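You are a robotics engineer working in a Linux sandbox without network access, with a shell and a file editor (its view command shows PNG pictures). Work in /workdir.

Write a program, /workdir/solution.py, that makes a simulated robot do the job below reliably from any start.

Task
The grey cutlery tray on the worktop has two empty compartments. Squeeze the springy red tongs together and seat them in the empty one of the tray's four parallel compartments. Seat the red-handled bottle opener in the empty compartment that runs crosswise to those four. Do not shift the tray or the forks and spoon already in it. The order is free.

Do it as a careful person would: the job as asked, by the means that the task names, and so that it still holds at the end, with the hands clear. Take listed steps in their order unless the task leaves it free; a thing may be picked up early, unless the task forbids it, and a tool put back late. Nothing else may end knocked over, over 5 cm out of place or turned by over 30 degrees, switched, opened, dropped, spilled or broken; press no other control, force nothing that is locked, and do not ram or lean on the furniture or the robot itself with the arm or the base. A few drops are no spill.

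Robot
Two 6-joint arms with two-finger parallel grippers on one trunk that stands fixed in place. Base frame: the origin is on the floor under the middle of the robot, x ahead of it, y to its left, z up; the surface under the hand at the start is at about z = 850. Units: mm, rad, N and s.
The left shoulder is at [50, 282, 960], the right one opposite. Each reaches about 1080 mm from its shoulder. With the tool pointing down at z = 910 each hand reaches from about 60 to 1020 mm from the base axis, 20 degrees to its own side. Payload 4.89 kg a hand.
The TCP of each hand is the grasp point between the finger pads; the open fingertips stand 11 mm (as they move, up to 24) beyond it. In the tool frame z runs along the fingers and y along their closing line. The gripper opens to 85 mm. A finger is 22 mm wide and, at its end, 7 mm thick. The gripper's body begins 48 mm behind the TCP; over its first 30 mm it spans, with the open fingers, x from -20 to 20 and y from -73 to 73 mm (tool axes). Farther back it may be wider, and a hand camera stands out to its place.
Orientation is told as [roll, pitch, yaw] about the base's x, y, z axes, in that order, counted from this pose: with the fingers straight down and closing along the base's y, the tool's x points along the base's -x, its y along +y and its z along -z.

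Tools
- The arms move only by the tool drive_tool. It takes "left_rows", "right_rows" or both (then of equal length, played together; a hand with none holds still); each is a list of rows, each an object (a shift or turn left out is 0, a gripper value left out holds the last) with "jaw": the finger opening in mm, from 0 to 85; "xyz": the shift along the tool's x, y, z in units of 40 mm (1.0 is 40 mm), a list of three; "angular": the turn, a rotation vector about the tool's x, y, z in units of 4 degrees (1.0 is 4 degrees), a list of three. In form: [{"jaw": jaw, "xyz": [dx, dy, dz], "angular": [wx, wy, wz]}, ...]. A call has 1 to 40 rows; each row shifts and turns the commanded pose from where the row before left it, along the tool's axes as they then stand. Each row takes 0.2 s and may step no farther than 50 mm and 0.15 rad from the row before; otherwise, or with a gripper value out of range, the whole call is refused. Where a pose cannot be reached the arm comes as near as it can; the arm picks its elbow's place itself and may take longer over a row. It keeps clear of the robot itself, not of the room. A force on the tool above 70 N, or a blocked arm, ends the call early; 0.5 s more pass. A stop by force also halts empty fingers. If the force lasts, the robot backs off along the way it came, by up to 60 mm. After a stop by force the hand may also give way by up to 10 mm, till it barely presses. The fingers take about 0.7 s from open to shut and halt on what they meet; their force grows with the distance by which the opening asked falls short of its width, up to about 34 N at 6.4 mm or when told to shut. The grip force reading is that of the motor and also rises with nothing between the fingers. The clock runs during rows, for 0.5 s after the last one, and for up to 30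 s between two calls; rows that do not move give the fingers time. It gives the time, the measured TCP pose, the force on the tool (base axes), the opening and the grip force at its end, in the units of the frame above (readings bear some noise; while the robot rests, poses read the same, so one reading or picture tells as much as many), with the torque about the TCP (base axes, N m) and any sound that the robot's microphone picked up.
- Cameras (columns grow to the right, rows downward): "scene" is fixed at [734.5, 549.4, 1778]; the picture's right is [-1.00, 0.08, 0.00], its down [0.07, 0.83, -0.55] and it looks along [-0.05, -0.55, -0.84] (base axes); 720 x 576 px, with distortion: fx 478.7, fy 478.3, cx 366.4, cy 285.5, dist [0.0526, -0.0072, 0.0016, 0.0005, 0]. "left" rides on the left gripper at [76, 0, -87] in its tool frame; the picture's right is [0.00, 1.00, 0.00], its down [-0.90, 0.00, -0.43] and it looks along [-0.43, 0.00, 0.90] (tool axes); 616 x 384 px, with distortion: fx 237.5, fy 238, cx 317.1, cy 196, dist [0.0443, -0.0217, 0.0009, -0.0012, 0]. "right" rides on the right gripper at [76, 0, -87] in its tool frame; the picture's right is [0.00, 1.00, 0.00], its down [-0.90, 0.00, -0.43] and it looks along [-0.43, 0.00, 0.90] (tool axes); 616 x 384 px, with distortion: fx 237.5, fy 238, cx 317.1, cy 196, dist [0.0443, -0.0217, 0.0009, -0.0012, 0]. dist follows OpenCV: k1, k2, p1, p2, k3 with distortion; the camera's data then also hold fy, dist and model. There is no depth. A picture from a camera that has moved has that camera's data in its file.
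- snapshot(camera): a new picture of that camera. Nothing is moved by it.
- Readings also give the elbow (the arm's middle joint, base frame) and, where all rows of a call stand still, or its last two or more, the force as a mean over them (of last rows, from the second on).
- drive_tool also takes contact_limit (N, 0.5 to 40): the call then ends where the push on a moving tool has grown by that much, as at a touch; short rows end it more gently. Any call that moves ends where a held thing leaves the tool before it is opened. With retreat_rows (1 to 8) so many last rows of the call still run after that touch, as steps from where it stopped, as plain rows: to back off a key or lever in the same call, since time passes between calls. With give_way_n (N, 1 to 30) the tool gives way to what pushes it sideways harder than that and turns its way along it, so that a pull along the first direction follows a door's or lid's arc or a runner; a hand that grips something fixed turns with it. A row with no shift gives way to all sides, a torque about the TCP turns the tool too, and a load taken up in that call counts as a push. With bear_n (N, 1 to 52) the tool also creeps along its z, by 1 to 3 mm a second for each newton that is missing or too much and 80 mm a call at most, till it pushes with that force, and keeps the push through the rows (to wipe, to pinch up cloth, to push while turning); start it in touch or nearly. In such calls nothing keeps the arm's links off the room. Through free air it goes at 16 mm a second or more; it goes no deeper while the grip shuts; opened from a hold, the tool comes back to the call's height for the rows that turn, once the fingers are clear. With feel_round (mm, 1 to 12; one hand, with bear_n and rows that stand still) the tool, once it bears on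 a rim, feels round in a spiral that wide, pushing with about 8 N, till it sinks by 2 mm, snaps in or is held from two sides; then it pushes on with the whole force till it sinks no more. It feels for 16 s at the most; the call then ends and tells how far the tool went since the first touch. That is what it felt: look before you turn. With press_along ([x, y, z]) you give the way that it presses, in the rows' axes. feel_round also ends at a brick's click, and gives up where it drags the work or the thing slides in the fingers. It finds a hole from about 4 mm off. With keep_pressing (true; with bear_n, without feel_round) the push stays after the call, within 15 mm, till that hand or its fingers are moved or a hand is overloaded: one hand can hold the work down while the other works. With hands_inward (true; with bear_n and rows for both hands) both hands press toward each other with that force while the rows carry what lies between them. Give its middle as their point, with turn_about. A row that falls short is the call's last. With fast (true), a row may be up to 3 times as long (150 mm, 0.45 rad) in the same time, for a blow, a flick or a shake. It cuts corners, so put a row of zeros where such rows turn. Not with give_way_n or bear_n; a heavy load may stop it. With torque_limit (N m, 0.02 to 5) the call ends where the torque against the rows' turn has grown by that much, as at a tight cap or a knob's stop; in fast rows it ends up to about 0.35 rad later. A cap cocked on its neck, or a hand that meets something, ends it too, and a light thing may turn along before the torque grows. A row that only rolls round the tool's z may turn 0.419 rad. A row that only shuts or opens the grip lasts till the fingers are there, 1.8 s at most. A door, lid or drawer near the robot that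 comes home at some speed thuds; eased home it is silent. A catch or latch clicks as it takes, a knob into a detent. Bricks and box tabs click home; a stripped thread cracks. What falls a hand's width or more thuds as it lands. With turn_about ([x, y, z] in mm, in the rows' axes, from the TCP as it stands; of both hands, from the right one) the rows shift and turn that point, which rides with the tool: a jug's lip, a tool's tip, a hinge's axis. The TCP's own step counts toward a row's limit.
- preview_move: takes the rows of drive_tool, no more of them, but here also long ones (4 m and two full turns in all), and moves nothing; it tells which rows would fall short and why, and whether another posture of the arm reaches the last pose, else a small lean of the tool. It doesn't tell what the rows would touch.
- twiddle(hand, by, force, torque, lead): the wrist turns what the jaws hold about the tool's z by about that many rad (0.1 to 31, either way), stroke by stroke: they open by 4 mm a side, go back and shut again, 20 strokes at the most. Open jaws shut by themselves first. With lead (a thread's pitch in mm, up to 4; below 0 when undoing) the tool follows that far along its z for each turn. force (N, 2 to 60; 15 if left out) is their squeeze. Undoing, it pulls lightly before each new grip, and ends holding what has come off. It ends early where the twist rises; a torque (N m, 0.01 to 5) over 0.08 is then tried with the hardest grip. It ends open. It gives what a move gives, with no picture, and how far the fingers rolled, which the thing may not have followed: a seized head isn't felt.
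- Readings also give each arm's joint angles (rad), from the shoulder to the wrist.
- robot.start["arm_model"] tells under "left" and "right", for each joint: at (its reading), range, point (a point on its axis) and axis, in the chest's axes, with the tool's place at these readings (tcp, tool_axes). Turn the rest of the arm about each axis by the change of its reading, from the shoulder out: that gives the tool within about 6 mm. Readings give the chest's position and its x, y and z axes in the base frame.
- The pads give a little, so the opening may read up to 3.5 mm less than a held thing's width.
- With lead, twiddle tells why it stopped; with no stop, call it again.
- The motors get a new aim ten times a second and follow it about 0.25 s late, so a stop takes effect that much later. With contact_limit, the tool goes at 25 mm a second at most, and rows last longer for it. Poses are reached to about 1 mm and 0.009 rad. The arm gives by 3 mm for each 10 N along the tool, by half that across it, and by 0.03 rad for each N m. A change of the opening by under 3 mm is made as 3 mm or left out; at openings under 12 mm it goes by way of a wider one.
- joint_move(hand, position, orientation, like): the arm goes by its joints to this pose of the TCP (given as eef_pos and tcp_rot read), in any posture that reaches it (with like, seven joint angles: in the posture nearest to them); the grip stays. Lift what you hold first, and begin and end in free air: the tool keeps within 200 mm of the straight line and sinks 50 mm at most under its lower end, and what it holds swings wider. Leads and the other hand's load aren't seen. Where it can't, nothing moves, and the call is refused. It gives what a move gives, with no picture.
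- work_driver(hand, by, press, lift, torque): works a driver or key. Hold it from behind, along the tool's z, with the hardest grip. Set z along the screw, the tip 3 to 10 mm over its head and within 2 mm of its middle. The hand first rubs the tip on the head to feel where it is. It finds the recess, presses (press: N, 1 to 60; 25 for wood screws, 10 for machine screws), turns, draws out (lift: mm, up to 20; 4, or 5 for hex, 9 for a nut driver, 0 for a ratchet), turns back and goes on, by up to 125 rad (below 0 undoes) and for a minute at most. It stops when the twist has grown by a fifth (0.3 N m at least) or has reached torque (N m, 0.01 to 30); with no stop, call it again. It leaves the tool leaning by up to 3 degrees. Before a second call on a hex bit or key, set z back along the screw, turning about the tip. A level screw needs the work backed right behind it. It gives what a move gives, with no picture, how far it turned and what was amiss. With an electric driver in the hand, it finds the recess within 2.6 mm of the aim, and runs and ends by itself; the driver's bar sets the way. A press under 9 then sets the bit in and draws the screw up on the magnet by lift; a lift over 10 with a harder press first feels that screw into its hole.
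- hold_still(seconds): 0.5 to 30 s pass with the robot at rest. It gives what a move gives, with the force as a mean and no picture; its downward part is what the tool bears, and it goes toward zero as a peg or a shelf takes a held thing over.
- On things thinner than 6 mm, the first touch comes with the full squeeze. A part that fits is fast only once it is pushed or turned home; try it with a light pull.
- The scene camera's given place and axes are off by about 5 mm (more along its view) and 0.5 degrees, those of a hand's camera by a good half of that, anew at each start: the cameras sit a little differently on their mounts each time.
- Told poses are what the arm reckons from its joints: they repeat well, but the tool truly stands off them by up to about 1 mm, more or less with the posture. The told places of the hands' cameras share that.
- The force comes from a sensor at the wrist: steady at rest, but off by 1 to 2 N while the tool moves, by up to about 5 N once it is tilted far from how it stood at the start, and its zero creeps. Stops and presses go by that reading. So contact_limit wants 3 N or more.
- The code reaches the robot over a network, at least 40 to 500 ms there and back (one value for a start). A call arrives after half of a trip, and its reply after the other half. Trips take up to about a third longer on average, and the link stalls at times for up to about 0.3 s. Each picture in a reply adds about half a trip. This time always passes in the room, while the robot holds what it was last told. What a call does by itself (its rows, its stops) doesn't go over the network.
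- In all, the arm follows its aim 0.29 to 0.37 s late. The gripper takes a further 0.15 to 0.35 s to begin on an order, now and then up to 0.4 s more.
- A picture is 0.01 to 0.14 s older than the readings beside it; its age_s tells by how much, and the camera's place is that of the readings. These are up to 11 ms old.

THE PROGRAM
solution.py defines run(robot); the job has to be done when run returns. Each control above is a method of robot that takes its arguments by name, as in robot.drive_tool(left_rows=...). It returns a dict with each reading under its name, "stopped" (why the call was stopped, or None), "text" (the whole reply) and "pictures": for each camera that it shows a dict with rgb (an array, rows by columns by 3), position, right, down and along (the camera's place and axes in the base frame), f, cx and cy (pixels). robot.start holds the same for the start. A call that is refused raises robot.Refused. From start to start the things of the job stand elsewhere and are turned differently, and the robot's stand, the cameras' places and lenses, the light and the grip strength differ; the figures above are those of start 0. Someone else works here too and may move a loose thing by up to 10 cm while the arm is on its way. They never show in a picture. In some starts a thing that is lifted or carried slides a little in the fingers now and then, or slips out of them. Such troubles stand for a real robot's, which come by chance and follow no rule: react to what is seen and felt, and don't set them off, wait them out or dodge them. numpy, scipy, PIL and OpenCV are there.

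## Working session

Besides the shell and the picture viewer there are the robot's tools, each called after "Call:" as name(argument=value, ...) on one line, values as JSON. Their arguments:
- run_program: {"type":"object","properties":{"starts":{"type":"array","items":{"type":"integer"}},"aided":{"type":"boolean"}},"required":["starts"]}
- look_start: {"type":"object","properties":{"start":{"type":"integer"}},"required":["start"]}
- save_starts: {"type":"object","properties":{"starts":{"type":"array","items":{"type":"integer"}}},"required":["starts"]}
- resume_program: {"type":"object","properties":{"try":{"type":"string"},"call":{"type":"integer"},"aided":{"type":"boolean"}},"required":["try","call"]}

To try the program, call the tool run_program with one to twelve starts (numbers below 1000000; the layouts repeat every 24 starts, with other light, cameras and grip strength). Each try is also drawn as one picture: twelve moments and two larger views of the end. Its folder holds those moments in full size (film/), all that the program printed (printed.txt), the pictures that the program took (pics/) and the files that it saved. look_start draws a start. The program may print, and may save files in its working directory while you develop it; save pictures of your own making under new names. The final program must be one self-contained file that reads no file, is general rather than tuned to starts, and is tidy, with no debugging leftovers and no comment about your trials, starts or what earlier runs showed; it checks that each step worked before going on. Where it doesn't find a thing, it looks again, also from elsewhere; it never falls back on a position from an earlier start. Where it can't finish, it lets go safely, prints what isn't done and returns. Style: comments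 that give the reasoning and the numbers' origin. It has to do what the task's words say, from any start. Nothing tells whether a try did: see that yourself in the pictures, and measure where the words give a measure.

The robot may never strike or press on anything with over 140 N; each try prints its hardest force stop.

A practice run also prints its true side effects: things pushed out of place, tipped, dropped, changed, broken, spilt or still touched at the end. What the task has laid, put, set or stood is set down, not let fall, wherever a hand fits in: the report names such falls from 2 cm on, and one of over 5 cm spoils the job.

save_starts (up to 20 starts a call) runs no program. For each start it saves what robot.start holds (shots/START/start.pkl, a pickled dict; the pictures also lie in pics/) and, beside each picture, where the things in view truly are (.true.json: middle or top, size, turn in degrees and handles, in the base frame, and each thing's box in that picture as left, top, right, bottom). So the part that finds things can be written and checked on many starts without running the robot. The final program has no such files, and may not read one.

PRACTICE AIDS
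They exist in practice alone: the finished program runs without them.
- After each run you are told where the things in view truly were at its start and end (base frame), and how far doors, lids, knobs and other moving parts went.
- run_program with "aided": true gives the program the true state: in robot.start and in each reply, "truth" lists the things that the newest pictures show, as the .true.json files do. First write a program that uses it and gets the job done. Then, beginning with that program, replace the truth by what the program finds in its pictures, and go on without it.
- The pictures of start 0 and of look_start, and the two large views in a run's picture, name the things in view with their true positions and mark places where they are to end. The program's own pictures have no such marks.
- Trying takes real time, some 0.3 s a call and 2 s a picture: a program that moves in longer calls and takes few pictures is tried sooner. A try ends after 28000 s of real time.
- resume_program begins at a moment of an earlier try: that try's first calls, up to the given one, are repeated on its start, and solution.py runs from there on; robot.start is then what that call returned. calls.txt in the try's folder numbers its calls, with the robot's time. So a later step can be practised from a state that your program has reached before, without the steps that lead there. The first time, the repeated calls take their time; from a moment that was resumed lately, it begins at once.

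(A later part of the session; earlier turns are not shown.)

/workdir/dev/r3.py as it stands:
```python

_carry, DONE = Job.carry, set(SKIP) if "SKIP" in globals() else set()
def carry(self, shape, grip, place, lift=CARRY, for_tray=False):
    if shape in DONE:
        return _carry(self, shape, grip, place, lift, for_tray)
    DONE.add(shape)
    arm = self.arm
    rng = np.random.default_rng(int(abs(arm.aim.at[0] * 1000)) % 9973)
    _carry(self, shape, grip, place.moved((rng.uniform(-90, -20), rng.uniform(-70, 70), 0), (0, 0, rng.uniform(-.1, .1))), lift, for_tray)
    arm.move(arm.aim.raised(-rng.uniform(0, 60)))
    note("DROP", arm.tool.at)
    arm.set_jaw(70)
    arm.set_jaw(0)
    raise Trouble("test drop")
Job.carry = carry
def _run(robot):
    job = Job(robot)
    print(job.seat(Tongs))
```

```bash
cd /workdir/dev; cat p4_shapes.py p4b_relief.py
```

```text
# ---------------------------------------------------------------- the two red things

def rings(stations):
    """Points of a body of revolution about x, from (x, radius) pairs."""
    angles = np.linspace(0, 2 * np.pi, 12, endpoint=False)
    return np.array([(x, r * np.cos(a), r * np.sin(a)) for x, r in stations for a in angles])


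class Tongs:
    """Frame: origin on the hinge at half height, x toward the tips, z along the hinge.
    Spread is how far each arm is turned from where the spring holds it.
    The measures are the tongs' own, taken from close pictures."""
    name = "tongs"
    rest_height = 15.0                         # the hinge pin is 30 long
    ends, middle = (-10.0, 262.0), 126.0
    # Where they are best held. Their balance lies farther out, but here the seated tongs
    # are 33 wide, and a compartment's walls let the fingers open to no more than 38.
    waist = 98.0
    held_spread, seated_spread = -0.131, -0.033    # tips together; tips on a compartment's walls
    anchors = ((90, 18), (90, -18), (40, 0))   # red for sure, so a search can start there
    SLEEVE, PADDLE = (18.2, 159.5), (206.1, 260.0)     # the red stretches of an arm

    @classmethod
    def half_width(cls, x, spread=0.0):
        """From the middle to an arm's outer face; the arms are 3 thick."""
        return np.interp(x, cls.SLEEVE + cls.PADDLE, (9.9, 25.9, 30.3, 35.6)) + spread * x

    @classmethod
    def on_arms(cls, xs, spread, aside=0.0):
        ys = cls.half_width(xs, spread) - 1.5 + aside
        return np.vstack([np.c_[xs, side * ys, 0 * xs] for side in (1, -1)])

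    @classmethod
    def parts(cls, spread):
        """Convex pieces that are red: two sleeves, two paddles, the cap on the hinge."""
        sleeve = [(x, 7) for x in cls.SLEEVE]
        paddle = list(zip((206.1, 222, 238, 249, 257, 260), (3, 10, 13, 12, 7, 2)))
        arm = [np.vstack([box((x,), cls.half_width(x) - np.array([0, 3]), (-h, h)) for x, h in stations])
               @ turn("z", spread).T for stations in (sleeve, paddle)]
        cap = rings([(12, 7.5), (14.5, 7.5)])[:, ::-1]
        return arm + [part * (1, -1, 1) for part in arm] + [cap]

    @classmethod
    def template(cls, spread):
        """Points that are red, and points beside them that are not."""
        red = np.r_[np.arange(22, 158, 7), np.arange(212, 256, 5)]
        steel = np.r_[np.arange(172, 200, 4), 270, 276]
        outside, between = cls.on_arms(red, spread, 13), cls.on_arms(red[red > 70], spread, -13)
        return cls.on_arms(red, spread), np.vstack([outside, between, cls.on_arms(steel, spread)])


class Opener:
    """Frame: origin in its middle, x toward the steel loop, z across the loop's plane.
    The measures are the opener's own, taken from close pictures."""
    name = "bottle opener"
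    rest_height = 11.5
    ends, middle = (-70.0, 70.0), 0.0
    waist = -10.0                              # on the handle, near the balance
    held_spread = seated_spread = 0.0
    anchors = ((-25, 0), (-50, 0))
    HANDLE = ((-70, 5.0), (-61, 9.8), (-38, 11.3), (19, 7.7))

    @staticmethod
    def half_width(x, spread=0.0):
        return np.where(np.asarray(x) < 25, 11.3, 21.0)    # the handle; the loop

    @classmethod
    def parts(cls, spread):
        return [rings(cls.HANDLE)]

    @staticmethod
    def template(spread):
        along = np.arange(-62, 16, 6)
        return box(along, (-5.5, 0, 5.5), (0,)), np.vstack([
            box(along, (-18, 18), (0,)), box((-84, -78, 27, 33), (-8, -4, 0, 4, 8), (0,))])


def search_shape(view, shape, height):
    """The level pose at this height whose template best covers red, and that score."""
    cell, reach = 2.0, 300                     # every template is shorter than reach
    corner = np.array([200.0, -950.0]) - reach
    xs, ys = np.arange(0, 900 + 2 * reach, cell), np.arange(0, 1900 + 2 * reach, cell)
    frame = level(*corner, height, 0)
    # Closing fills the white glints on the red; what isn't seen counts as half red.
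    red = cv2.morphologyEx(view.red, cv2.MORPH_CLOSE, np.ones((3, 3), np.uint8)) * view.clear
    red, clear = (view.from_above(image, frame, xs, ys) for image in (red, view.clear))
    border = int(reach / cell)
    seeds = np.argwhere(red[border:-border, border:-border] > 0.5) + border
    if len(seeds) < 20:
        return None, 0.0
    seeds = seeds[::len(seeds) // 600 + 1]
    thick = cv2.dilate(red, np.ones((2, 2), np.uint8)) + 0.3 * (1 - clear)
    on, off = shape.template(0.0)
    best = (0.0, None)
    for yaw in np.radians(np.arange(0, 360, 2)):
        for anchor in shape.anchors:
            def cover(image, points):
                steps = np.round((points - (*anchor, 0)) @ turn("z", yaw).T / cell).astype(int)
                return image[seeds[:, :1] + steps[:, 0], seeds[:, 1:] + steps[:, 1]].mean(axis=1)
            score = cover(thick, on) - 1.5 * cover(red, off)
            if score.max() > best[0]:
                place = level(*(corner + cell * seeds[score.argmax()]), height, yaw)
                best = (score.max(), place.moved((-anchor[0], -anchor[1], 0)))
    return best[1], best[0]


def match_outline(view, shape, pose, span):
    """Like match_tray, for the outline of the red parts. Points are told as a part's
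    two corners and a share, so that they follow the tongs' spread."""
    parts = shape.parts(pose.spread)
    shown = [view.project(pose.outer(part)).astype(np.float32) for part in parts]
    hulls = [cv2.convexHull(pixels, returnPoints=False)[:, 0] for pixels in shown]
    rows, first = [], 0
    for index, (pixels, hull) in enumerate(zip(shown, hulls)):
        others = [shown[k][hulls[k]] for k in range(len(parts)) if k != index]
        for i, j in zip(hull, np.roll(hull, -1)):
            edge = pixels[j] - pixels[i]
            length = np.linalg.norm(edge)
            count = int(min(length, 600) / 3 + 0.7)
            for share in (np.arange(count) + 0.5) / max(count, 1):
                at = pixels[i] + share * edge
                if all(cv2.pointPolygonTest(o, (float(at[0]), float(at[1])), True) < -2 for o in others):
                    rows.append((first + i, first + j, share, *at, edge[1] / length, -edge[0] / length))
        first += len(pixels)
    rows = np.array(rows).reshape(-1, 7)
    rows = rows[view.sees(rows[:, 3:5])]
    if not len(rows):
        return rows, 0
    steps, redness, seen = profiles(view, view.redness, rows[:, 3:5], rows[:, 5:], span + 3)
    offset, height = best_peaks(steps, -2 * gaussian_filter1d(redness, 1.2, axis=1, order=1), seen, span)
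    rows[:, 3:5] += offset[:, None] * rows[:, 5:]
    return rows[height > max(0.25 * np.percentile(height, 75), 2.0)], len(rows)


def fit_shape(views, shape, pose, play, spans=(12, 7, 4, 2.5)):
    """Pose fitted to the red outline, and the share of the outline that fits.

    Play tells how far the first guess may be off along and about its x, y, z and
    in spread; where it is 0, that value is known.
    """
    play = np.array(play, float)
    guess, x = pose, np.zeros(8)               # the eighth is the blur's widening, in px

    def posed(x):
        return guess.moved(x[:3] * play[:3], x[3:6] * play[3:6], x[6] * play[6])

    for span in spans:
        matches = [match_outline(view, shape, posed(x), span) for view in views]
        if sum(len(rows) for rows, _ in matches) < 15:
            return pose, 0.0

        def misses(x):
            trial = posed(x)
            corners = trial.outer(np.vstack(shape.parts(trial.spread)))
            result = []
            for view, (rows, _) in zip(views, matches):
                a, b = (view.project(corners[rows[:, k].astype(int)]) for k in (0, 1))
                result.append(((a + rows[:, 2:3] * (b - a) - rows[:, 3:5]) * rows[:, 5:]).sum(axis=1))
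            return np.concatenate(result) + 0.4 * x[7]

        x = least_squares(lambda x: np.r_[misses(x), x], x, loss="soft_l1", f_scale=0.7, max_nfev=25).x
    return posed(x), (np.abs(misses(x)) < 1.5).sum() / max(sum(n for _, n in matches), 30)


def steel_glints(views, pose):
    """Fine contrast all over the place where the opener's loop would lie."""
    loop = pose.outer(box(np.arange(30, 70, 2), np.arange(-20, 21, 2), (0,)))
    details = [view.sample(view.detail * view.clear, view.project(loop)) for view in views]
    return np.median(np.abs(details), axis=1).mean()


def sight(views, shape, expected):
    """The thing's pose from several views, however it lies, and the share that fits."""
    guesses = [expected] if expected else []
    for view in views:
        for ground in (TABLE, RIM - 10):       # on the worktop, or sagging across the tray
            pose, score = search_shape(view, shape, ground + shape.rest_height)
            if score > 0.3:
                guesses.append(pose)
    if not guesses:
        return None, 0.0
    springy = shape is Tongs
    play = (10, 10, 20, 0.2 * springy, 0.2, 0.1, 0.02 * springy)
    pose, share = max((fit_shape(views, shape, guess, play) for guess in guesses), key=lambda fit: fit[1])
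    if shape is Opener:
        # The handle looks much the same from either end; the loop tells them apart.
        reverse = pose.moved((-51, 0, 0), (0, 0, np.pi))
        if steel_glints(views, reverse) > steel_glints(views, pose):
            pose, share = fit_shape(views, shape, reverse, play)
    # Pictures tell height less well than the worktop does, if that is what it lies on.
    flat = level(*pose.at[:2], TABLE + shape.rest_height, pose.yaw)
    if np.abs(flat.inner(pose.outer(box((shape.waist, shape.middle), (0,), (0,))))[:, 2]).max() < 9:
        flat, flat_share = fit_shape(views, shape, flat, (10, 10, 0, 0, 0, 0.1, 0))
        if flat_share > share - 0.15:
            return flat, flat_share
    return pose, share


def fit_held_tongs(view, taken, along):
    """How far tongs taken at x = along have slid and tipped, and the share that fits.

    Between flat pads they can do nothing else. Either way they stay in the middle
    columns of the picture, and only the rows where red begins and ends change.
    """
    middle = int(view.project(taken.outer((along, 0, 0)))[0])
    seen = np.cumprod(view.clear[:, middle - 14:middle + 15].min(axis=1))      # down to the fingers
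    red = view.red[:, middle - 14:middle + 15].max(axis=1) * seen
    # Between two rows, this rises by the red rows less those that aren't.
    tally = np.r_[0, np.cumsum(2 * red - seen)]
    slides, tips = np.meshgrid(np.arange(-30, 15.1, 0.25), np.radians(np.arange(-15, 75, 0.5)))
    cos, sin = np.cos(tips)[..., None], np.sin(tips)[..., None]
    score = 0
    for part in Tongs.parts(taken.spread)[:2]:                                 # one arm tells all
        x, y, z = np.broadcast_arrays(part[:, 0] + slides[..., None] - along, part[:, 1], part[:, 2])
        corners = np.stack([along + x * cos + z * sin, y, z * cos - x * sin], axis=-1)
        rows = view.project(taken.outer(corners))[..., 1] + 0.5
        first, last = np.interp([rows.min(axis=-1), rows.max(axis=-1)], np.arange(len(tally)), tally)
        score = score + last - first
    # Among poses that look alike, the least moved is the likeliest.
    best = np.argmax(score - 3 * np.log1p((slides / 14) ** 2) - 3 * np.log1p((tips / 0.26) ** 2))
    return slides.flat[best], tips.flat[best], score.flat[best] / max(red.sum(), 40)


# ---------------------------------------------------------------- what stands in the way

class Relief:
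    """Heights around a place, from views of it taken from three sides.

    A level plane is swept up through the views; each detail of one view lies at
    the height where the others show the same. That finds rims and edges, even a
    glass's, and they are what a hand meets on its way down.
    """
    CELL = 2.0
    SPAN = np.arange(-260, 261, CELL)

    def __init__(self, views, shape, pose, tray):
        self.frame = level(*pose.outer((shape.waist, 0, 0))[:2], TABLE, 0)
        points = np.vstack([self._sweep(view, views[:k] + views[k + 1:]) for k, view in enumerate(views)])
        points = self.frame.outer(points[points[:, 2] > 15])       # shadows and stains lie lower
        x, y, _ = pose.inner(points).T
        own = (np.abs(y) < shape.half_width(x) + 10) & (x > shape.ends[0] - 20) & (x < shape.ends[1] + 20)
        # The tray is known better than it is seen from here.
        over_tray = (np.abs(tray.inner(points)[:, :2]) < np.add(TRAY_HALF, 8)).all(axis=1)
        points = points[~own & ~over_tray]
        # A rim gives a row of points, a chance likeness only a few.
        neighbours = KDTree(points).query_ball_point(points, 8, return_length=True)
        self.points = np.vstack([points[neighbours >= 8], tray.outer(tray_walls())])

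    def room(self, tool, opening):
        """The least gap that the gripper leaves, coming down along its fingers to this pose."""
        x, y, z = tool.inner(self.points).T
        back = fingertip_reach(opening) - z                        # from the fingertips
        # A finger is 7 thick at its end and 13 at the pad's root; the knuckles stand out
        # 20 more, and the cranks behind them 62 (shut) to 73 (open) from the middle.
        # The linkage is 40 deep, and the round base begins 69 behind the TCP.
        half_y = np.interp(back, (0, 35, 46, 98), (*(opening / 2 + np.array([7, 13, 32])), 62 + opening / 8))
        half_x = np.interp(back, (35, 50), (11, 20))
        to_fingers = np.max([np.abs(x) - half_x, np.abs(y) - half_y, -back], axis=0)
        to_base = np.maximum(np.hypot(x, y) - 42, z + 69)
        return min(to_fingers.min(), to_base.min())

    def top(self, start, end, reach):
        """The height of the tallest thing within reach of the straight way between two places."""
        away = KDTree(np.linspace(start[:2], end[:2], 20)).query(self.points[:, :2])[0]
        return self.points[away < reach, 2].max(initial=TABLE)

    def _sweep(self, view, others):
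        def flat(view, image):
            return view.from_above(image, self.frame, self.SPAN, self.SPAN)

        def mean(image):
            return cv2.blur(image, (7, 7))

        # Red is left out: one arm of the tongs is too easily taken for the other.
        clear = flat(view, view.clear * (cv2.dilate(view.red, np.ones((7, 7), np.uint8)) < 0.5))
        detail, eye = flat(view, view.detail), self.frame.inner(view.eye())
        others = [(flat(other, other.detail), flat(other, other.clear), self.frame.inner(other.eye()))
                  for other in others]
        power, backward = mean(detail ** 2), cv2.INTER_LINEAR | cv2.WARP_INVERSE_MAP
        heights, scores = np.arange(0, 121, 3.0), []
        for height in heights:
            worst = np.where(mean(clear) > 0.99, 1.0, -1.0)
            for other_detail, other_clear, other_eye in others:
                # Where a ray through this plane lands on the worktop for the other eye.
                near, far = 1 - height / eye[2], 1 - height / other_eye[2]
                shift = (eye * (1 - near) - other_eye * (1 - far) + self.SPAN[0] * (near - far)) / self.CELL
                warp = np.array([[near, 0, shift[1]], [0, near, shift[0]]]) / far
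                seen, there = (cv2.warpAffine(image, warp, detail.shape, flags=backward)
                               for image in (other_detail, other_clear))
                likeness = 2 * mean(detail * seen) / (power + mean(seen ** 2) + 0.02 ** 2)
                worst = np.minimum(worst, np.where(mean(there) > 0.99, likeness, -1))
            scores.append(worst)
        scores = np.array(scores)
        best = heights[scores.argmax(axis=0)]
        # Kept are details that match well, and clearly better than at any other height.
        rival = np.where(np.abs(heights[:, None, None] - best) > 12, scores, -1).max(axis=0)
        sure = (scores.max(axis=0) > np.maximum(0.6, rival + 0.1)) & (detail ** 2 > power)
        cells = np.argwhere(sure)
        ground = np.c_[self.SPAN[cells], np.zeros(len(cells))]
        return ground + (eye - ground) * (best[sure] / eye[2])[:, None]
```

```bash
cd /workdir/dev; cat p5_arm.py
```

```text
# ---------------------------------------------------------------- the arms

class Arm:
    """One arm with its gripper and camera."""

    # From the arm model: upper arm and forearm add up to 817, the last joint rolls
    # +-3.025. A little is kept in hand of both.
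    STRETCH, ROLL = 810.0, 2.99
    STILL = {"xyz": [0.0, 0.0, 0.0]}

    def __init__(self, robot, side):
        self.robot, self.side = robot, side
        self.sign = 1 if side == "left" else -1
        self.mount = np.zeros(6)
        self._read(robot.start)
        # Rows add to the commanded pose, not to the measured one, so it is kept here.
        self.aim = self.tool
        self.jaw = None

    def _read(self, reply):
        def reading(name):
            return np.array(reply[f"{self.side}_{name}"], float)

        axes = Rotation.from_euler("xyz", reading("tcp_rot")).as_matrix() @ np.diag([-1.0, 1.0, -1.0])
        self.tool = Pose(reading("eef_pos"), axes)
        self.opening = float(reading("grip_width"))

    def posture(self, tool):
        """Shoulder-to-wrist distance, the last joint's angle, and the way the arm points.

        The lengths are the arm model's: its foot, the wrist's 134 mm offset from the
        arm's plane, the 100 mm wrist link, and 242 mm from there to the TCP.
        """
        x, _, z = tool.axes.T
        wrist = tool.at - 242 * z - (60, 420 * self.sign, 960)
        swing = np.arcsin(min(134 / np.hypot(*wrist[:2]), 1))
        azimuth = np.arctan2(wrist[1], wrist[0]) + self.sign * swing
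        link = np.cross(z, heading(azimuth + np.pi / 2))
        link /= np.linalg.norm(link)
        span = wrist - 100 * link
        roll = np.arctan2(-x @ np.cross(link, z), -x @ link)
        return np.hypot(span @ heading(azimuth), span[2]), roll, heading(azimuth)

    def nearest(self, tool):
        """This pose, drawn in and turned back as far as the arm's limits ask."""
        for _ in range(4):
            stretch, roll, outward = self.posture(tool)
            tool = Pose(tool.at - max(stretch - self.STRETCH, 0) * outward,
                        turn("z", np.clip(roll, -self.ROLL, self.ROLL) - roll) @ tool.axes)
        return tool

    def brought_to(self, tool, x, y, z):
        """This pose at another place, with the last joint rolled just as far."""
        roll = self.posture(tool)[1]
        tool = replace(tool, at=np.array([x, y, z]))
        for _ in range(3):
            tool = replace(tool, axes=turn("z", wrap(roll - self.posture(tool)[1])) @ tool.axes)
        return tool

    def _path(self, start, goal, step):
        # The hand turns the way that doesn't lead through the last joint's stop.
        roll = self.posture(goal)[1] - self.posture(start)[1]
        twist = roll + wrap(goal.yaw - start.yaw - roll)
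        lean = Rotation.from_matrix((turn("z", twist) @ start.axes).T @ goal.axes).as_rotvec()
        count = int(max(np.linalg.norm(goal.at - start.at) / step,
                        (abs(twist) + np.linalg.norm(lean)) / min(step / 100, 0.12))) + 1
        return [self.nearest(Pose(start.at + t * (goal.at - start.at),
                                  turn("z", t * twist) @ start.axes).moved(spin=t * lean))
                for t in np.arange(1, count + 1) / count]

    def _drive(self, rows, **options):
        try:
            reply = self.robot.drive_tool(**{f"{self.side}_rows": rows}, **options)
        except self.robot.Refused as refusal:
            raise Trouble(f"the {self.side} arm refused a move: {refusal}") from refusal
        self._read(reply)
        return reply["stopped"]

    def feel(self, *goals, step, limit=None):
        """Go straight from goal to goal, step mm a row; tell why it stopped early, if it did."""
        path = [self.aim]
        for goal in goals:
            path += self._path(path[-1], self.nearest(goal), step)
        steps = [a.relate(b) for a, b in zip(path, path[1:])]
        rows = [{"xyz": (s.at / 40).tolist(),
                 "angular": (Rotation.from_matrix(s.axes).as_rotvec(degrees=True) / 4).tolist()}
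                for s in steps] + [self.STILL] * 2      # time to settle for a picture
        options = {"contact_limit": limit} if limit else {}
        stopped = None
        while rows and not stopped:
            stopped, rows = self._drive(rows[:40], **options), rows[40:]
            self.aim = self.tool
        miss = path[-1].relate(self.tool)
        off, askew = np.linalg.norm(miss.at), Rotation.from_matrix(miss.axes).magnitude()
        if not stopped and off > 15:
            stopped = "it fell short"
        # A stop leaves the commanded pose a little off the measured one. That shows in free
        # air as more than the arm's own 1 mm and 0.009 rad, and the reading is then taken.
        if not stopped and (limit or off < 2 and askew < 0.009):
            self.aim = path[-1]
        return stopped

    def move(self, *goals, step=36):
        """Go through free air."""
        stopped = self.feel(*goals, step=step)
        if stopped:
            raise Trouble(f"the {self.side} arm was stopped: {stopped}")

    def rise(self, height):
        if self.aim.at[2] < height - 1:
            self.move(self.aim.raised(height - self.aim.at[2]))

    def set_jaw(self, opening):
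        if opening != self.jaw:
            self.jaw = opening
            self._drive([{"jaw": float(opening)}] + [self.STILL] * 3)

    @property
    def holding(self):
        """Told to shut, yet held apart; the thinnest thing held, an arm of the tongs, is 3."""
        return self.jaw == 0 and self.opening > 1

    def view(self, picture):
        return View(picture, self.mount, self.tool, self.opening)

    def look(self):
        return self.view(self.robot.snapshot(camera=self.side)["pictures"][self.side])


def pointing_down(x, y, z, camera_side):
    """Tool pose with the fingers straight down and the camera toward that heading."""
    return level(x, y, z, camera_side).moved(spin=(np.pi, 0, 0))
```

```bash
cd /workdir/dev; cat p6_job.py
```

```text
# ---------------------------------------------------------------- grips and seats

class Grip:
    """A way to take a thing: the pads meet it at x = along.

    With aside (1 or -1) they take only that arm of the tongs. Pitch leans the hand away
    from its camera, roll leans it across the thing, and air is left beside either pad.
    """

    def __init__(self, shape, along, aside, camera_side, pitch, roll, air):
        self.along, self.aside = along, aside
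        # The tongs go into the tray only from a grip in which the camera sees as far as their
        # paddles, and so how they are held. From any other they are first laid down anew.
        self.fit_for_tray = shape is Opener or (along, aside, camera_side, pitch) == (shape.waist, 0, 0, 0.3)
        # Costs only rank the choices: at the waist, upright and well open is best.
        self.cost = (abs(along - shape.waist) / 40 + abs(aside) + camera_side / 50 + abs(pitch)
                     + 2 * abs(roll) + 10 / air)
        # A pad is 22 wide. An arm of the tongs is 3 thick and runs out at 0.113 rad.
        spread = 0.0 if aside else shape.held_spread
        self.width = 3.0 if aside else 2 * shape.half_width(along, spread)
        self.opening = round(2 * air + (3.0 if aside else 2 * float(shape.half_width(along + 11))))
        upright = pointing_down(along, aside * (shape.half_width(along) - 1.5), 0, camera_side + 0.113 * aside)
        upright = upright.moved(spin=(0, pitch, 0))
        # Shut fingertips stand 24 beyond the TCP. They end just past the thing's axis,
        # which keeps them off the worktop and their thick roots above the tray's walls.
        back = (0, 0, -shape.rest_height / 2 - 10.6 - 10 * abs(roll))
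        self.tool = replace(upright, axes=turn("x", roll) @ upright.axes).moved(back)
        # The tongs line up with the pads as these shut, and the opener's handle is round.
        self.held = upright.moved(back).relate(level(0, 0, 0, 0, spread))


def grips(shape):
    if shape is Opener:
        spots, pitches = product((0, -15, -30, 10), (0,)), (0, 0.15, 0.3)
    else:
        # From the waist outward there is room for a finger between the arms.
        spots, pitches = [*product(range(-51, 52, 17), (0,)), *product((0, 25, 50), (1, -1))], (0, 0.3)
    # With the lesser air, the fingers fit between the tray's walls.
    ways = product(spots, (0, np.pi), pitches, (0, 0.15, -0.15, 0.3, -0.3), (7, 3.5))
    return [Grip(shape, shape.waist + shift, aside, *way) for (shift, aside), *way in ways]


def seats(shape, lane):
    """(cost, pose on the way in, seated pose) in the tray's frame."""
    height = FLOOR + shape.rest_height
    if shape is Opener:
        # Off the middle, or with the hand leaning, an arm may reach where else it can't.
        # At 54 it is 11 from the end wall, which a slide in the fingers may use up.
        poses = [((x / 70) ** 2 + 5 * abs(roll), level(x, CROSS_MIDDLE, height, yaw).moved(spin=(roll, 0, 0)))
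                 for yaw, x, roll in product((0, np.pi), (0, 25, -25, 42, -42, 54, -54), (0, 0.08, -0.08))]
        return [(cost, pose, pose) for cost, pose in poses]
    # The tongs are 272 long and the compartment 274. Slanted by 8 degrees they are
    # 3 shorter, and still 7 clear of the walls.
    middles = [level(lane_middle(lane), np.mean(LANE_ENDS), height, yaw, shape.seated_spread)
               for yaw in (np.pi / 2, -np.pi / 2)]
    return [(0.0, *(middle.moved(spin=(0, 0, angle)).moved((-shape.middle, 0, 0)) for angle in (slant, 0)))
            for middle in middles for slant in np.radians((8, -8))]


def tool_for(place, held):
    """Where the tool is when what it holds lies at this place."""
    return place.carry(held.relate(level(0, 0, 0, 0)))


@dataclass(frozen=True)
class Hold:
    """How a thing lies in the fingers."""
    held: Pose                                 # in the tool's frame, once a floor has levelled it
    tip: float                                 # the angle by which it is seen to hang till then
    sag: float                                 # how far an end may hang down


@dataclass(frozen=True)
class Plan:
    arm: Arm
    grip: Grip
    lift: float                                # the hand's height on its way to the aisle
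    entry: Pose = None                         # without these the thing is only moved
    seat: Pose = None


# ---------------------------------------------------------------- the job

LOOKOUT = TABLE + 270              # the camera sees the whole tray; the fingers clear the toaster
CARRY = TABLE + 170                # what is held hangs 40 above the glass and the mugs
OVER_RIM = RIM - FLOOR + 10        # above its seat, where a thing is still clear of the tray
PARK = (480, 470)                  # to the arm's own side, out of the other's way
ATTEMPTS = 10


class Job:
    def __init__(self, robot):
        self.arms = [Arm(robot, side) for side in ("right", "left")]
        self.arm = self.arms[0]                # the one at work
        pictures = robot.start["pictures"]
        self.first_views = [arm.view(pictures[arm.side]) for arm in self.arms] + [View(pictures["scene"])]
        self.tray = search_tray(self.first_views)[0]
        self.lane = None                       # the empty parallel compartment
        self.aisle = None                      # the x along which things are carried
        self.surveyed = set()                  # arms whose camera is corrected on the tray
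        self.last_seen = {}
        self.home = {}                         # where a thing first lay, and what stands around
        self.dropped = set()                   # things that have just slipped out
        self.failed = []                       # tool poses from which nothing was taken
        # Tongs that have tipped by 15 degrees scrape 9 along the tray's floor as it levels
        # them. Tipped farther they would drag the tray, so they are taken anew.
        self.most_tip = 0.26

    # ---- looking

    def park(self, arm):
        place = pointing_down(PARK[0], arm.sign * PARK[1], LOOKOUT, np.pi)
        if np.linalg.norm(arm.aim.at - place.at) > 5:
            arm.rise(LOOKOUT - 40)
            arm.move(place)

    def use(self, arm):
        """Give this arm the room, and see that its camera is corrected."""
        for other in self.arms:
            if other is not arm:
                self.park(other)
        self.arm = arm
        if arm not in self.surveyed:
            self.survey()

    def orbit(self, place):
        """Three views of a place, the camera swinging round it on the wrist."""
        arm = self.arm
        arm.rise(LOOKOUT - 40)
        arm.set_jaw(85)
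        centre = pointing_down(min(place[0], 850), place[1], LOOKOUT, 0)       # short of the wall's things
        centre = Pose(centre.at, turn("z", -arm.posture(centre)[1]) @ centre.axes)
        views = []
        for swing in np.array([1.5, 0, -1.5]) * np.copysign(1, arm.posture(arm.aim)[1]):
            arm.move(Pose(centre.at, turn("z", swing) @ centre.axes))
            views.append(arm.look())
        return views

    def survey(self):
        """Find the tray and its empty compartment, and correct the camera on it."""
        for place in (self.tray.at, (600, 0), (600, 250), (600, -250)):
            views = self.orbit(place)
            tray, share = find_tray(views)
            if share > 0.2 and np.linalg.norm(tray.at[:2] - place[:2]) > 60:
                views = self.orbit(tray.at)
                tray, share = find_tray(views)
            # Bare plastic gives about 0.01, cutlery 0.1 or more.
            clutter = np.nan_to_num(lane_clutter(views, tray), nan=1)
            if share > 0.6 and (self.lane is not None or clutter.min() < 0.06):
                self.tray = tray
                self.lane = int(clutter.argmin()) if self.lane is None else self.lane
                # 170 from the edge, what slips out stays on the worktop, and the tongs can be
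                # turned without meeting the toaster and the kettle, which stand 400 back.
                self.aisle = np.clip(front_edge(views, tray) + 170, tray.at[0] - 150, tray.at[0] + 30)
                self.surveyed.add(self.arm)
                return
        raise NotFound("no tray with an empty compartment is to be seen")

    def follow_tray(self, views):
        """Correct the tray's pose, if these views show it; tell whether they do."""
        tray, share = fit_tray(views, self.tray)
        if share > 0.5:
            self.tray = tray
        return share > 0.5

    def likely_places(self, shape):
        if shape in self.last_seen:
            yield self.last_seen[shape].outer((shape.waist, 0, 0))
        pose, score = max((search_shape(view, shape, TABLE + shape.rest_height) for view in self.first_views),
                          key=lambda find: find[1])
        if score > 0.3:
            yield pose.outer((shape.waist, 0, 0))
        for aside in (0, -300, 300, -550, 550):                # along the worktop, views overlapping
            yield self.tray.at + (-100, aside, 0)

    def inspect(self, shape, place):
        def effort(arm):
            return arm.posture(pointing_down(*place[:2], LOOKOUT, 0))[0] - 120 * (arm is self.arm)

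        self.use(min(self.arms, key=effort))
        views = self.orbit(place)
        return views, *sight(views, shape, self.last_seen.get(shape))

    def find(self, shape):
        """The thing's pose, and views that have it in their middle."""
        for place in self.likely_places(shape):
            views, pose, share = self.inspect(shape, place)
            if share > 0.4:
                waist = pose.outer((shape.waist, 0, 0))
                if share < 0.6 or np.linalg.norm(waist[:2] - place[:2]) > 45:
                    views, pose, share = self.inspect(shape, waist)
            if share > 0.6:
                self.last_seen[shape] = pose
                return pose, views
        raise NotFound(f"no {shape.name} to be seen on the worktop")

    def is_seated(self, shape, pose):
        ends = np.array(shape.ends)
        widths = shape.half_width(ends, pose.spread)
        corners = np.vstack([np.c_[ends, side * widths, 0 * ends] for side in (-1, 1)])
        x, y, z = self.tray.inner(pose.outer(corners)).T
        if shape is Tongs:
            across, along, length = x - lane_middle(self.lane), y - np.mean(LANE_ENDS), np.ptp(LANE_ENDS)
        else:
            across, along, length = y - CROSS_MIDDLE, x, CROSS_LENGTH
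        # The slack is for the pictures; an end that rests on a wall lies about 40 higher.
        return (np.abs(across).max() < LANE_PITCH / 2 + 10 and np.abs(along).max() < length / 2 + 10
                and z.max() < FLOOR + shape.rest_height + 22)

    # ---- choosing

    def best_seat(self, arm, shape, held, roll):
        """Cost, entry and seat for a thing held so, the last joint being rolled so now; or None."""
        options = []
        for cost, entry, seat in seats(shape, self.lane):
            stretches, rolls, _ = zip(*(arm.posture(tool_for(self.tray.carry(pose), held).raised(OVER_RIM))
                                        for pose in (entry, seat)))
            # From entry to seat the last joint must not have to go round through its stop.
            rolls_fit = np.abs(rolls).max() < arm.ROLL - 0.03 and np.ptp(rolls) < 1
            if rolls_fit and max(stretches) < arm.STRETCH - 3:
                strain = max(max(stretches) - 760, 0) / 300 + abs(rolls[0] - roll) / 30
                options.append((cost + strain, entry, seat))
        return min(options, key=lambda option: option[0], default=None)

    def best_return(self, arm, shape, grip):
        """Cost and pose for laying a thing where it first lay, either way round."""
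        (home, relief), options = self.home[shape], []
        for place in (home, home.moved((2 * shape.middle, 0, 0), (0, 0, np.pi))):
            tool = tool_for(place, grip.held)
            reached = arm.nearest(tool)
            miss = np.linalg.norm(reached.at - tool.at) + 100 * abs(wrap(reached.yaw - tool.yaw))
            options.append((miss / 10 + max(10 - relief.room(reached, grip.opening), 0) / 3, place))
        return min(options, key=lambda option: option[0])

    def plan(self, shape, pose, views):
        """The best arm, grip and seat for a thing that lies so, or None."""
        relief = Relief(views, shape, pose, self.tray)
        flat = level(*pose.at[:2], TABLE + shape.rest_height, pose.yaw)
        home, _ = self.home.setdefault(shape, (flat, relief))
        at_home = np.linalg.norm(home.at - pose.at) < 15
        lift = CARRY
        if shape is Opener:
            # No higher than need be, so that it can't fall far: the TCP, 27 above its underside,
            # takes it 40 over what is near. The tongs swing wider than the relief is seen.
            lift = relief.top(pose.at, (self.aisle, pose.at[1]), reach=110) + 27 + 40
        # Squeezed while a wall of the tray stands between their arms, the tongs would take it along.
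        x, y, z = pose.inner(self.tray.outer(tray_walls())).T
        between = (x > shape.waist) & (x < shape.ends[1] - 5) & (np.abs(y) < shape.half_width(x) - 12)
        astride = shape is Tongs and (z[between] > -shape.rest_height - 5).any()
        options = []
        for grip in grips(shape):
            tool = pose.carry(grip.tool)
            if astride and not grip.aside or tool.axes[2, 2] > -0.75:      # leaning over 40 degrees
                continue
            # 10 of room cover what the pictures may be off by. What failed is not tried again soon.
            cost = grip.cost + max(10 - relief.room(tool, grip.opening), 0) ** 2 / 12
            cost += sum(8 * np.exp(-np.linalg.norm(tool.outer((0, 0, -60)) - other.outer((0, 0, -60))) / 15)
                        for other in self.failed)
            for arm in self.arms:
                stretch, roll, _ = arm.posture(tool.raised(40))
                if stretch > arm.STRETCH:
                    continue
                strain = 3 * max(abs(roll) - arm.ROLL, 0) + max(-arm.sign * tool.at[1], 0) / 400
                seating = grip.fit_for_tray and self.best_seat(arm, shape, grip.held, roll)
                if seating:
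                    options.append((cost + strain + seating[0], Plan(arm, grip, lift, *seating[1:])))
                elif not at_home:              # a second grip will be needed
                    detour = 5 + self.best_return(arm, shape, grip)[0]
                    options.append((cost + strain + detour, Plan(arm, grip, lift)))
        return min(options, key=lambda option: option[0], default=(0, None))[1]

    # ---- handling

    def confirm(self, shape, pose):
        """The thing's pose from near by; someone may have moved it meanwhile."""
        seen, share = fit_shape([self.arm.look()], shape, pose, (5, 5, 0, 0, 0, 0.05, 0))
        ends = box(shape.ends, (0,), (0,))
        if share < 0.5 or np.abs(seen.outer(ends) - pose.outer(ends)).max() > 10:
            raise Trouble(f"the {shape.name} no longer lay where seen")
        return seen

    def pick(self, shape, pose, grip):
        arm = self.arm
        tool = pose.carry(grip.tool)
        ready = tool.moved((0, 0, -100))       # the fingertips are still above the glass and the mugs
        arm.set_jaw(grip.opening)
        arm.move(ready.raised(LOOKOUT - 30 - ready.at[2]), ready)
        try:
            pose = self.confirm(shape, pose)
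            tool = pose.carry(grip.tool)
            arm.feel(tool.moved((0, 0, -90)), tool, step=4, limit=5)
            if np.linalg.norm(arm.tool.at - tool.at) > 5:
                raise Trouble(f"something was in the way to the {shape.name}")
            self.confirm(shape, pose)
            arm.set_jaw(0)
            # Any wider, and something else is pinched too: a wall of the tray, say.
            if not arm.holding or arm.opening > grip.width + 5:
                raise Trouble(f"the fingers did not shut on the {shape.name}")
        except Trouble:
            self.failed.append(tool)
            arm.set_jaw(grip.opening)
            arm.move(ready, step=10)
            raise

    def check_hold(self, shape, grip, for_tray):
        """See that the thing is still held, and well enough if it is bound for the tray."""
        if not self.arm.holding:
            raise Trouble(f"the {shape.name} slipped out")
        # Unseen, the opener may hang by 30 degrees, the tongs till their hinge meets the gripper.
        unseen = Hold(grip.held, 0.0, 40.0 if shape is Opener else 130.0)
        if shape is Opener or grip.aside:
            return unseen
        slide, tip, share = fit_held_tongs(self.arm.look(), self.arm.tool.carry(grip.held), grip.along)
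        if for_tray and share < 0.7:
            raise Trouble("could not see how the tongs lay in the fingers")
        if for_tray and abs(tip) > self.most_tip:
            self.most_tip += 0.15              # if they keep tipping, more is put up with
            raise Trouble("the tongs tipped in the fingers")
        sag = max((end - grip.along) * np.sin(tip) for end in shape.ends)
        return unseen if share < 0.7 else Hold(grip.held.moved((slide, 0, 0)), tip, sag)

    def carry(self, shape, grip, place, lift=CARRY, for_tray=False):
        """Bring the thing above a place: to the aisle, round, and along the aisle."""
        arm = self.arm
        goal = tool_for(place, grip.held)
        front, aside = self.aisle, arm.aim.at[1]

        def allowance():
            return self.check_hold(shape, grip, for_tray).sag * (shape is Tongs)

        arm.rise(lift)
        height = lift + allowance()
        arm.move(arm.aim.raised(height - arm.aim.at[2]), arm.brought_to(arm.aim, front, aside, height),
                 arm.brought_to(goal, front, aside, height))
        height = CARRY + allowance()
        arm.move(arm.brought_to(goal, front, aside, height), arm.brought_to(goal, front, goal.at[1], height),
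                 goal.raised(height - goal.at[2]))

    def lower_into_tray(self, shape, plan):
        """Feel the way down to the compartment's floor; tell how the thing is held."""
        arm = self.arm

        def aim(entry):
            hold = self.check_hold(shape, plan.grip, for_tray=True)
            return hold.held, tool_for(entry, hold.held), OVER_RIM + hold.sag

        for shift in (0, 2, -2, 4):
            entry = self.tray.carry(plan.entry).moved((shift, 0, 0))
            _, down, above = aim(entry)
            arm.move(down.raised(above + 15), step=20)
            held, down, above = aim(entry)
            # The floor levels a sagging thing against the pads' friction, with 3 to 7 N.
            arm.feel(down.raised(above + 10), down.raised(OVER_RIM), down.raised(-4), step=2.5, limit=9)
            # Caught on a wall with either end, it stops the hand higher than a sag explains.
            if arm.holding and arm.tool.at[2] < down.at[2] + 7.5:
                return held
            arm.move(down.raised(above + 30), step=10)
        raise Trouble(f"the {shape.name} kept catching on the tray")

    def put_in_tray(self, shape, plan):
        arm, springy = self.arm, shape is Tongs
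        # With the tongs the hand goes 40 farther first, so that the far rim is in sight.
        beyond = self.tray.carry(plan.entry).moved((40 * springy, 0, 0))
        self.carry(shape, plan.grip, beyond, plan.lift, for_tray=True)
        # Seen from the very posture that sets the thing in, the arm's own error drops out.
        if not self.follow_tray([arm.look()]):
            self.surveyed.clear()
            raise Trouble("the tray was no longer where seen")
        held = self.lower_into_tray(shape, plan)
        seat = self.tray.carry(plan.seat)
        if springy:
            # Straightened 4 off the floor, so as not to drag the tray.
            down, lifted = tool_for(seat, held), arm.aim.raised(arm.tool.at[2] + 4 - arm.aim.at[2])
            arm.move(lifted, down.raised(lifted.at[2] - down.at[2]), step=2.5)
            # Any lower, and the opening fingers' knuckles would wedge on the walls' tops.
            arm.feel(down.raised(2.5), step=1, limit=3)
        # The tongs' arms follow the pads until the walls hold them, and may still rub.
        # Toward the hinge they are narrower, so the fingers leave that way.
        arm.set_jaw(36 if springy else 29)
        away = replace(arm.aim, at=arm.aim.at - 25 * springy * seat.axes[:, 0]).raised(4)
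        arm.move(away, away.raised(50), step=5)
        self.last_seen[shape] = seat

    def lay_down(self, shape, grip):
        """Put what is held back where it first lay, or failing that on what is below."""
        arm = self.arm
        _, place = self.best_return(arm, shape, grip)
        if arm.holding:
            with suppress(Trouble):
                self.carry(shape, grip, place)
        if not arm.holding:
            self.dropped.add(shape)
            return
        # What hangs in the fingers comes down on its end, so that end is brought over its place.
        tip, lever = max(self.check_hold(shape, grip, for_tray=False).tip, 0), shape.ends[1] - grip.along
        ahead, bottom = arm.aim.carry(grip.held).axes[:, 0], tool_for(place, grip.held).at[2]
        over = replace(arm.aim, at=arm.aim.at + 0.9 * lever * (1 - np.cos(tip)) * ahead)
        arm.feel(over, over.raised(bottom - 4 - over.at[2]), step=3, limit=5)
        # Pressed straight on, the end would jam. The hand swings down about it, as if it
        # hung 0.2 steeper, so that it trails.
        height = arm.tool.at[2] - bottom
        if height > 3:
            if shape is Tongs and not grip.aside:
                arm.set_jaw(20)                # held by their own spring alone, they pivot freely
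            steep = max(tip, np.arcsin(min(height / lever, 0.9))) + 0.2
            angles = np.linspace(steep, 0, 8)[1:, None]
            swing = (np.cos(steep) - np.cos(angles)) * ahead + (np.sin(angles) - np.sin(steep)) * UP
            arm.feel(*(replace(arm.aim, at=arm.aim.at + height / np.sin(steep) * way) for way in swing),
                     step=4, limit=9)
        arm.set_jaw(grip.opening)

    def deliver(self, shape, plan):
        """Take what is held to its seat, or else back to the worktop."""
        try:
            if plan.seat:
                self.put_in_tray(shape, plan)
        finally:
            if self.arm.jaw == 0:              # not let go of in the tray
                self.lay_down(shape, plan.grip)
                self.last_seen[shape] = self.arm.tool.carry(plan.grip.held)

    def seat(self, shape):
        """Work on a thing until it is seen seated; tell whether it is."""
        for attempts_left in range(ATTEMPTS, -1, -1):
            try:
                pose, views = self.find(shape)
                self.follow_tray(views)
                seated = self.is_seated(shape, pose)
                if seated and shape not in self.dropped or not attempts_left:
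                    return seated
                # What has fallen into its place gets one try at being taken again and set down.
                self.dropped.discard(shape)
                if seated:
                    pose = pose.raised(max(FLOOR + shape.rest_height - pose.at[2], 0))
                plan = self.plan(shape, pose, views)
                if plan is None:
                    return seated
                self.use(plan.arm)
                self.pick(shape, pose, plan.grip)
                self.deliver(shape, plan)
            except NotFound as trouble:
                print(f"Giving up: {trouble}.")
                break
            except Trouble as trouble:
                print(f"Looking again: {trouble}.")
        return False


def run(robot):
    job = Job(robot)
    # The tongs are looked at once more at the end, as the opener's turn may have upset them.
    seated = {shape.name: job.seat(shape) for shape in (Tongs, Opener, Tongs)}
    for arm in job.arms:
        with suppress(Trouble):
            job.park(arm)
    for name, done in seated.items():
        print(f"{name}: {'seated' if done else 'NOT seated'}")
```

```bash
cd /workdir/dev; cat p9_dev.py; cat r6.py; cat r5.py; cat brief.py; cat lib.py r3.py > ../solution.py; python3 -c "import ast;ast.parse(open('/workdir/solution.py').read())"; sed -n 60,80p ../runs/038_start137/calls.txt; cat ../runs/038_start137/notes.txt | tail -20
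```

```text
# ---- development only
import pickle
LOG, TRUTH = [], {"n": 0, "t": 0}
_run = run


class Spy:
    def __init__(s, robot):
        s.r, s.start, s.t, s.n, s.Refused = robot, robot.start, 0, 0, robot.Refused
        s.take(robot.start)

    def take(s, d):
        for t in d.get("truth", []) or []:
            if "centre" in t:
                TRUTH[t["name"]] = t
        s.t = d.get("t", s.t)
        TRUTH["t"], TRUTH["n"] = s.t, s.n
        if "left_eef_pos" in d:
            TRUTH["d"] = {x: y for x, y in d.items() if x != "pictures"}

    def __getattr__(s, k):
        def call(**a):
            d = getattr(s.r, k)(**a)
            s.n += 1
            s.take(d)
            LOG.append(("call", s.n, k, {x: y for x, y in d.items() if x != "pictures"}))
            return d
        return call


def fmt(v):
    if isinstance(v, Pose):
        return fmt(v.at) + fmt(np.degrees(Rotation.from_matrix(v.axes).as_euler("xyz"))) + (f"s{v.spread:.3f}" if v.spread else "")
    if isinstance(v, np.ndarray):
        return "[" + " ".join(f"{x:.1f}" if abs(v).max() > .5 or not v.any() else f"{x:.3f}" for x in v) + "]"
    if isinstance(v, (tuple, list)):
        return " ".join(fmt(x) for x in v)
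    return f"{v:.2f}" if isinstance(v, (float, np.floating)) else str(v)[:70]


def tr(shape):
    t = TRUTH.get(shape.name)
    return f"T{t['centre']} {t['yaw']} {t.get('tilt')}" if t else ""


def note(tag, *a, **k):
    LOG.append(("note", TRUTH["n"], tag, dict(k, truth=dict(TRUTH))))
    open("notes.txt", "a").write(f"{TRUTH['n']} t{TRUTH['t']:.0f} {tag} {fmt(a)}\n")


def after(owner, name, show):
    old = owner[name] if isinstance(owner, dict) else getattr(owner, name)

    def new(*a, **k):
        try:
            r = old(*a, **k)
        except Trouble as e:
            if not getattr(e, "told", 0):
                note("TROUBLE", name, str(e))
                e.told = 1
            raise
        show(r, *a, **k)
        return r
    owner.__setitem__(name, new) if isinstance(owner, dict) else setattr(owner, name, new)


def P(p):
    return p and (p.at, p.axes, p.spread)


def rd(arm, k):
    return np.array(TRUTH["d"][arm.side + "_" + k])


G = globals()
after(G, "sight", lambda r, v, sh, e: note("sight", sh.name[:3], r, tr(sh), shape=sh.name, pose=P(r[0]), mount=v[0].mount.copy()))
after(G, "fit_held_tongs", lambda r, v, t, al: note("held", r[0], np.degrees(r[1]), r[2], tr(Tongs), taken=P(t), r=r))
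after(G, "fit_tray", lambda r, v, t, calibrate=False: 0)
after(Job, "follow_tray", lambda r, j, v: note("tray", len(v), r, j.tray.at[:2], np.degrees(j.tray.yaw), TRUTH.get("cutlery tray", {}).get("centre")))
after(Job, "survey", lambda r, j: note("survey", j.arm.side, j.tray.at[:2], np.degrees(j.tray.yaw), j.lane, j.aisle, j.arm.mount[:3], np.degrees(j.arm.mount[3:]), tray=P(j.tray)))
after(Job, "confirm", lambda r, j, sh, p: note("confirm", p.relate(r).at[:2], np.degrees(p.relate(r).yaw)))
after(Job, "is_seated", lambda r, j, sh, p: r and note("seated", j.tray.relate(p)))
after(Job, "plan", lambda r, j, sh, p, v: r and note("plan", r.arm.side, r.grip.along, r.grip.aside, r.grip.tool, r.grip.opening, "lift", r.lift, "room", Relief(v, sh, p, j.tray).room(p.carry(r.grip.tool), r.grip.opening), r.seat))
after(Job, "lower_into_tray", lambda r, j, sh, pl: note("lowered", "dz", j.arm.tool.at[2] - tool_for(j.tray.carry(pl.entry), r).at[2], j.tray.at[:2], np.degrees(j.tray.yaw), tray=P(j.tray)))
for _n in ("pick", "lay_down", "put_in_tray", "check_hold"):
    after(Job, _n, lambda r, *a, _n=_n, **k: _n == "lay_down" and note(_n))
after(Arm, "set_jaw", lambda r, a, o: o < 37 and note("jaw", o, a.opening, float(rd(a, "gripper_force")), rd(a, "contact_force")))
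after(Arm, "feel", lambda r, a, *g, step, limit=None: r and note("stop", limit, a.tool.at, r[:40], rd(a, "contact_force")))


def run(robot):
    try:
        _run(Spy(robot))
    finally:
        pickle.dump(LOG, open("log.pkl", "wb"))

def run(robot):
    robot = Spy(robot)
    arm = Arm(robot, "left"); arm.jaw = 0
    def tell(tag):
        t = [t for t in robot.snapshot(camera="left")["truth"] if t["name"] == "bottle opener"]
        print(tag, arm.tool.at, arm.opening, [(x["centre"], x["yaw"], x["tilt"]) for x in t])
        return t[0]["tilt"]
    t0 = tell("shut")
    start = arm.aim
    def rolled(a): return start.moved((0, 0, 16.4)).moved(spin=(a, 0, 0)).moved((0, 0, -16.4))
    arm.move(start.raised(8), rolled(0.1).raised(8), step=4)
    a = 0.31 * (1 if tell("probe") > t0 else -1)
    arm.move(rolled(a).raised(8), step=4); tell("rolled")
    arm.feel(rolled(a).raised(-1), step=1, limit=3)
    arm.set_jaw(37); tell("open")
    arm.move(arm.aim.moved((0, 0, -80)), step=10); tell("end")

def run(robot):
    robot = Spy(robot)
    job = object.__new__(Job)
    job.arms = [Arm(robot, s) for s in ("right", "left")]
    arm = job.arm = job.arms[0]
    arm.jaw = 0
    job.tray, job.aisle, home = level(549.5, 49, 0, np.radians(87.5)), 520, level(590.1, -389.3, 865, np.radians(119))
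    relief = object.__new__(Relief); relief.points = job.tray.outer(tray_walls())
    job.lane, job.surveyed, job.last_seen, job.home, job.set_down, job.failed, job.most_tip = 3, {arm}, {}, {Tongs: (home, relief)}, set(), [], 0.26
    old = arm.set_jaw
    def tell():
        t = [t for t in robot.snapshot(camera="right")["truth"] if t["name"] == "tongs"][0]
        print(arm.tool.at, t["centre"], t["yaw"], t["tilt"])
    arm.set_jaw = lambda o: (tell(), old(o), tell())
    job.deliver(Tongs, Plan(arm, Grip(Tongs, 98.0, 0, 0.3, -0.15, True), CARRY))
"""usage: brief.py RUN  -> per try: troubles, tray drift as the program saw it, lowered dz"""
import glob,sys,re
for f in sorted(glob.glob(f'../runs/{sys.argv[1]}_*/notes.txt')):
    L=[l.split() for l in open(f)]
    print(f[8:-10],'dz',[w[4] for w in L if w[2]=='lowered'],'plans',[(w[3][0],w[4],w[w.index('lift')-1],w[w.index('room')+1]) for w in L if w[2]=='plan'],[' '.join(w[3:9]) for w in L if w[2]=='TROUBLE'])
60 167.5 s drive_tool
61 167.7 s snapshot
62 170.1 s drive_tool
63 171.7 s drive_tool
64 174.0 s drive_tool
65 179.2 s drive_tool
66 179.4 s snapshot
67 181.2 s drive_tool
68 185.2 s drive_tool
69 187.6 s drive_tool
70 189.5 s drive_tool
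71 192.4 s drive_tool
72 194.8 s drive_tool
73 195.0 s snapshot
74 199.0 s drive_tool
75 199.2 s snapshot
76 203.1 s drive_tool
77 203.4 s snapshot
78 208.3 s drive_tool
79 208.6 s snapshot
80 212.5 s drive_tool
33 t86 jaw 36 36.80 1.50 [-0.7 0.9 -1.1]
42 t108 sight ton [602.4 -74.3 875.7][-0.2 0.6 0.5]s-0.023 0.96 
42 t108 tray 3 True [761.5 29.5] -89.55 None
42 t108 seated [102.6 -160.0 875.7][-0.2 0.6 90.1]s-0.023
50 t130 survey left [761.9 29.4] -89.64 3 626.94 [-2.9 -1.9 2.9] [-0.096 0.080 0.010]
56 t144 sight bot [535.2 375.8 861.5][0.0 0.0 -61.6] 0.98 
56 t144 tray 3 True [764.5 29.2] -89.71 None
56 t144 plan left -10.00 [-14.8 0.0 15.6][180.0 -17.2 0.0] 37 lift 917.00 room 169.76 [-25.0 138.0 865.5][0.0 0.0 0.0]
59 t161 confirm [-0.050 0.441] 0.32
61 t168 confirm [-1.4 -0.4] 0.04
62 t170 jaw 0 19.90 39.90 [-0.4 0.3 1.4]
66 t179 tray 1 True [762.4 29.1] -89.62 None
68 t185 stop 9 [897.8 70.1 955.1] stopped in row 18 (left hand): the held  [0.1 -0.6 1.2]
69 t188 TROUBLE check_hold the bottle opener slipped out
77 t203 sight bot [901.0 74.1 861.5][0.0 0.0 -89.1] 0.99 
77 t203 tray 3 True [762.2 29.3] -89.63 None
77 t203 seated [-44.0 139.1 861.5][0.0 0.0 0.6]
83 t217 sight ton [602.3 -74.2 875.2][1.3 0.6 0.4]s-0.022 0.98 
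83 t217 tray 3 True [761.8 29.5] -89.64 None
83 t217 seated [102.7 -160.1 875.2][1.3 0.6 90.0]s-0.022
```

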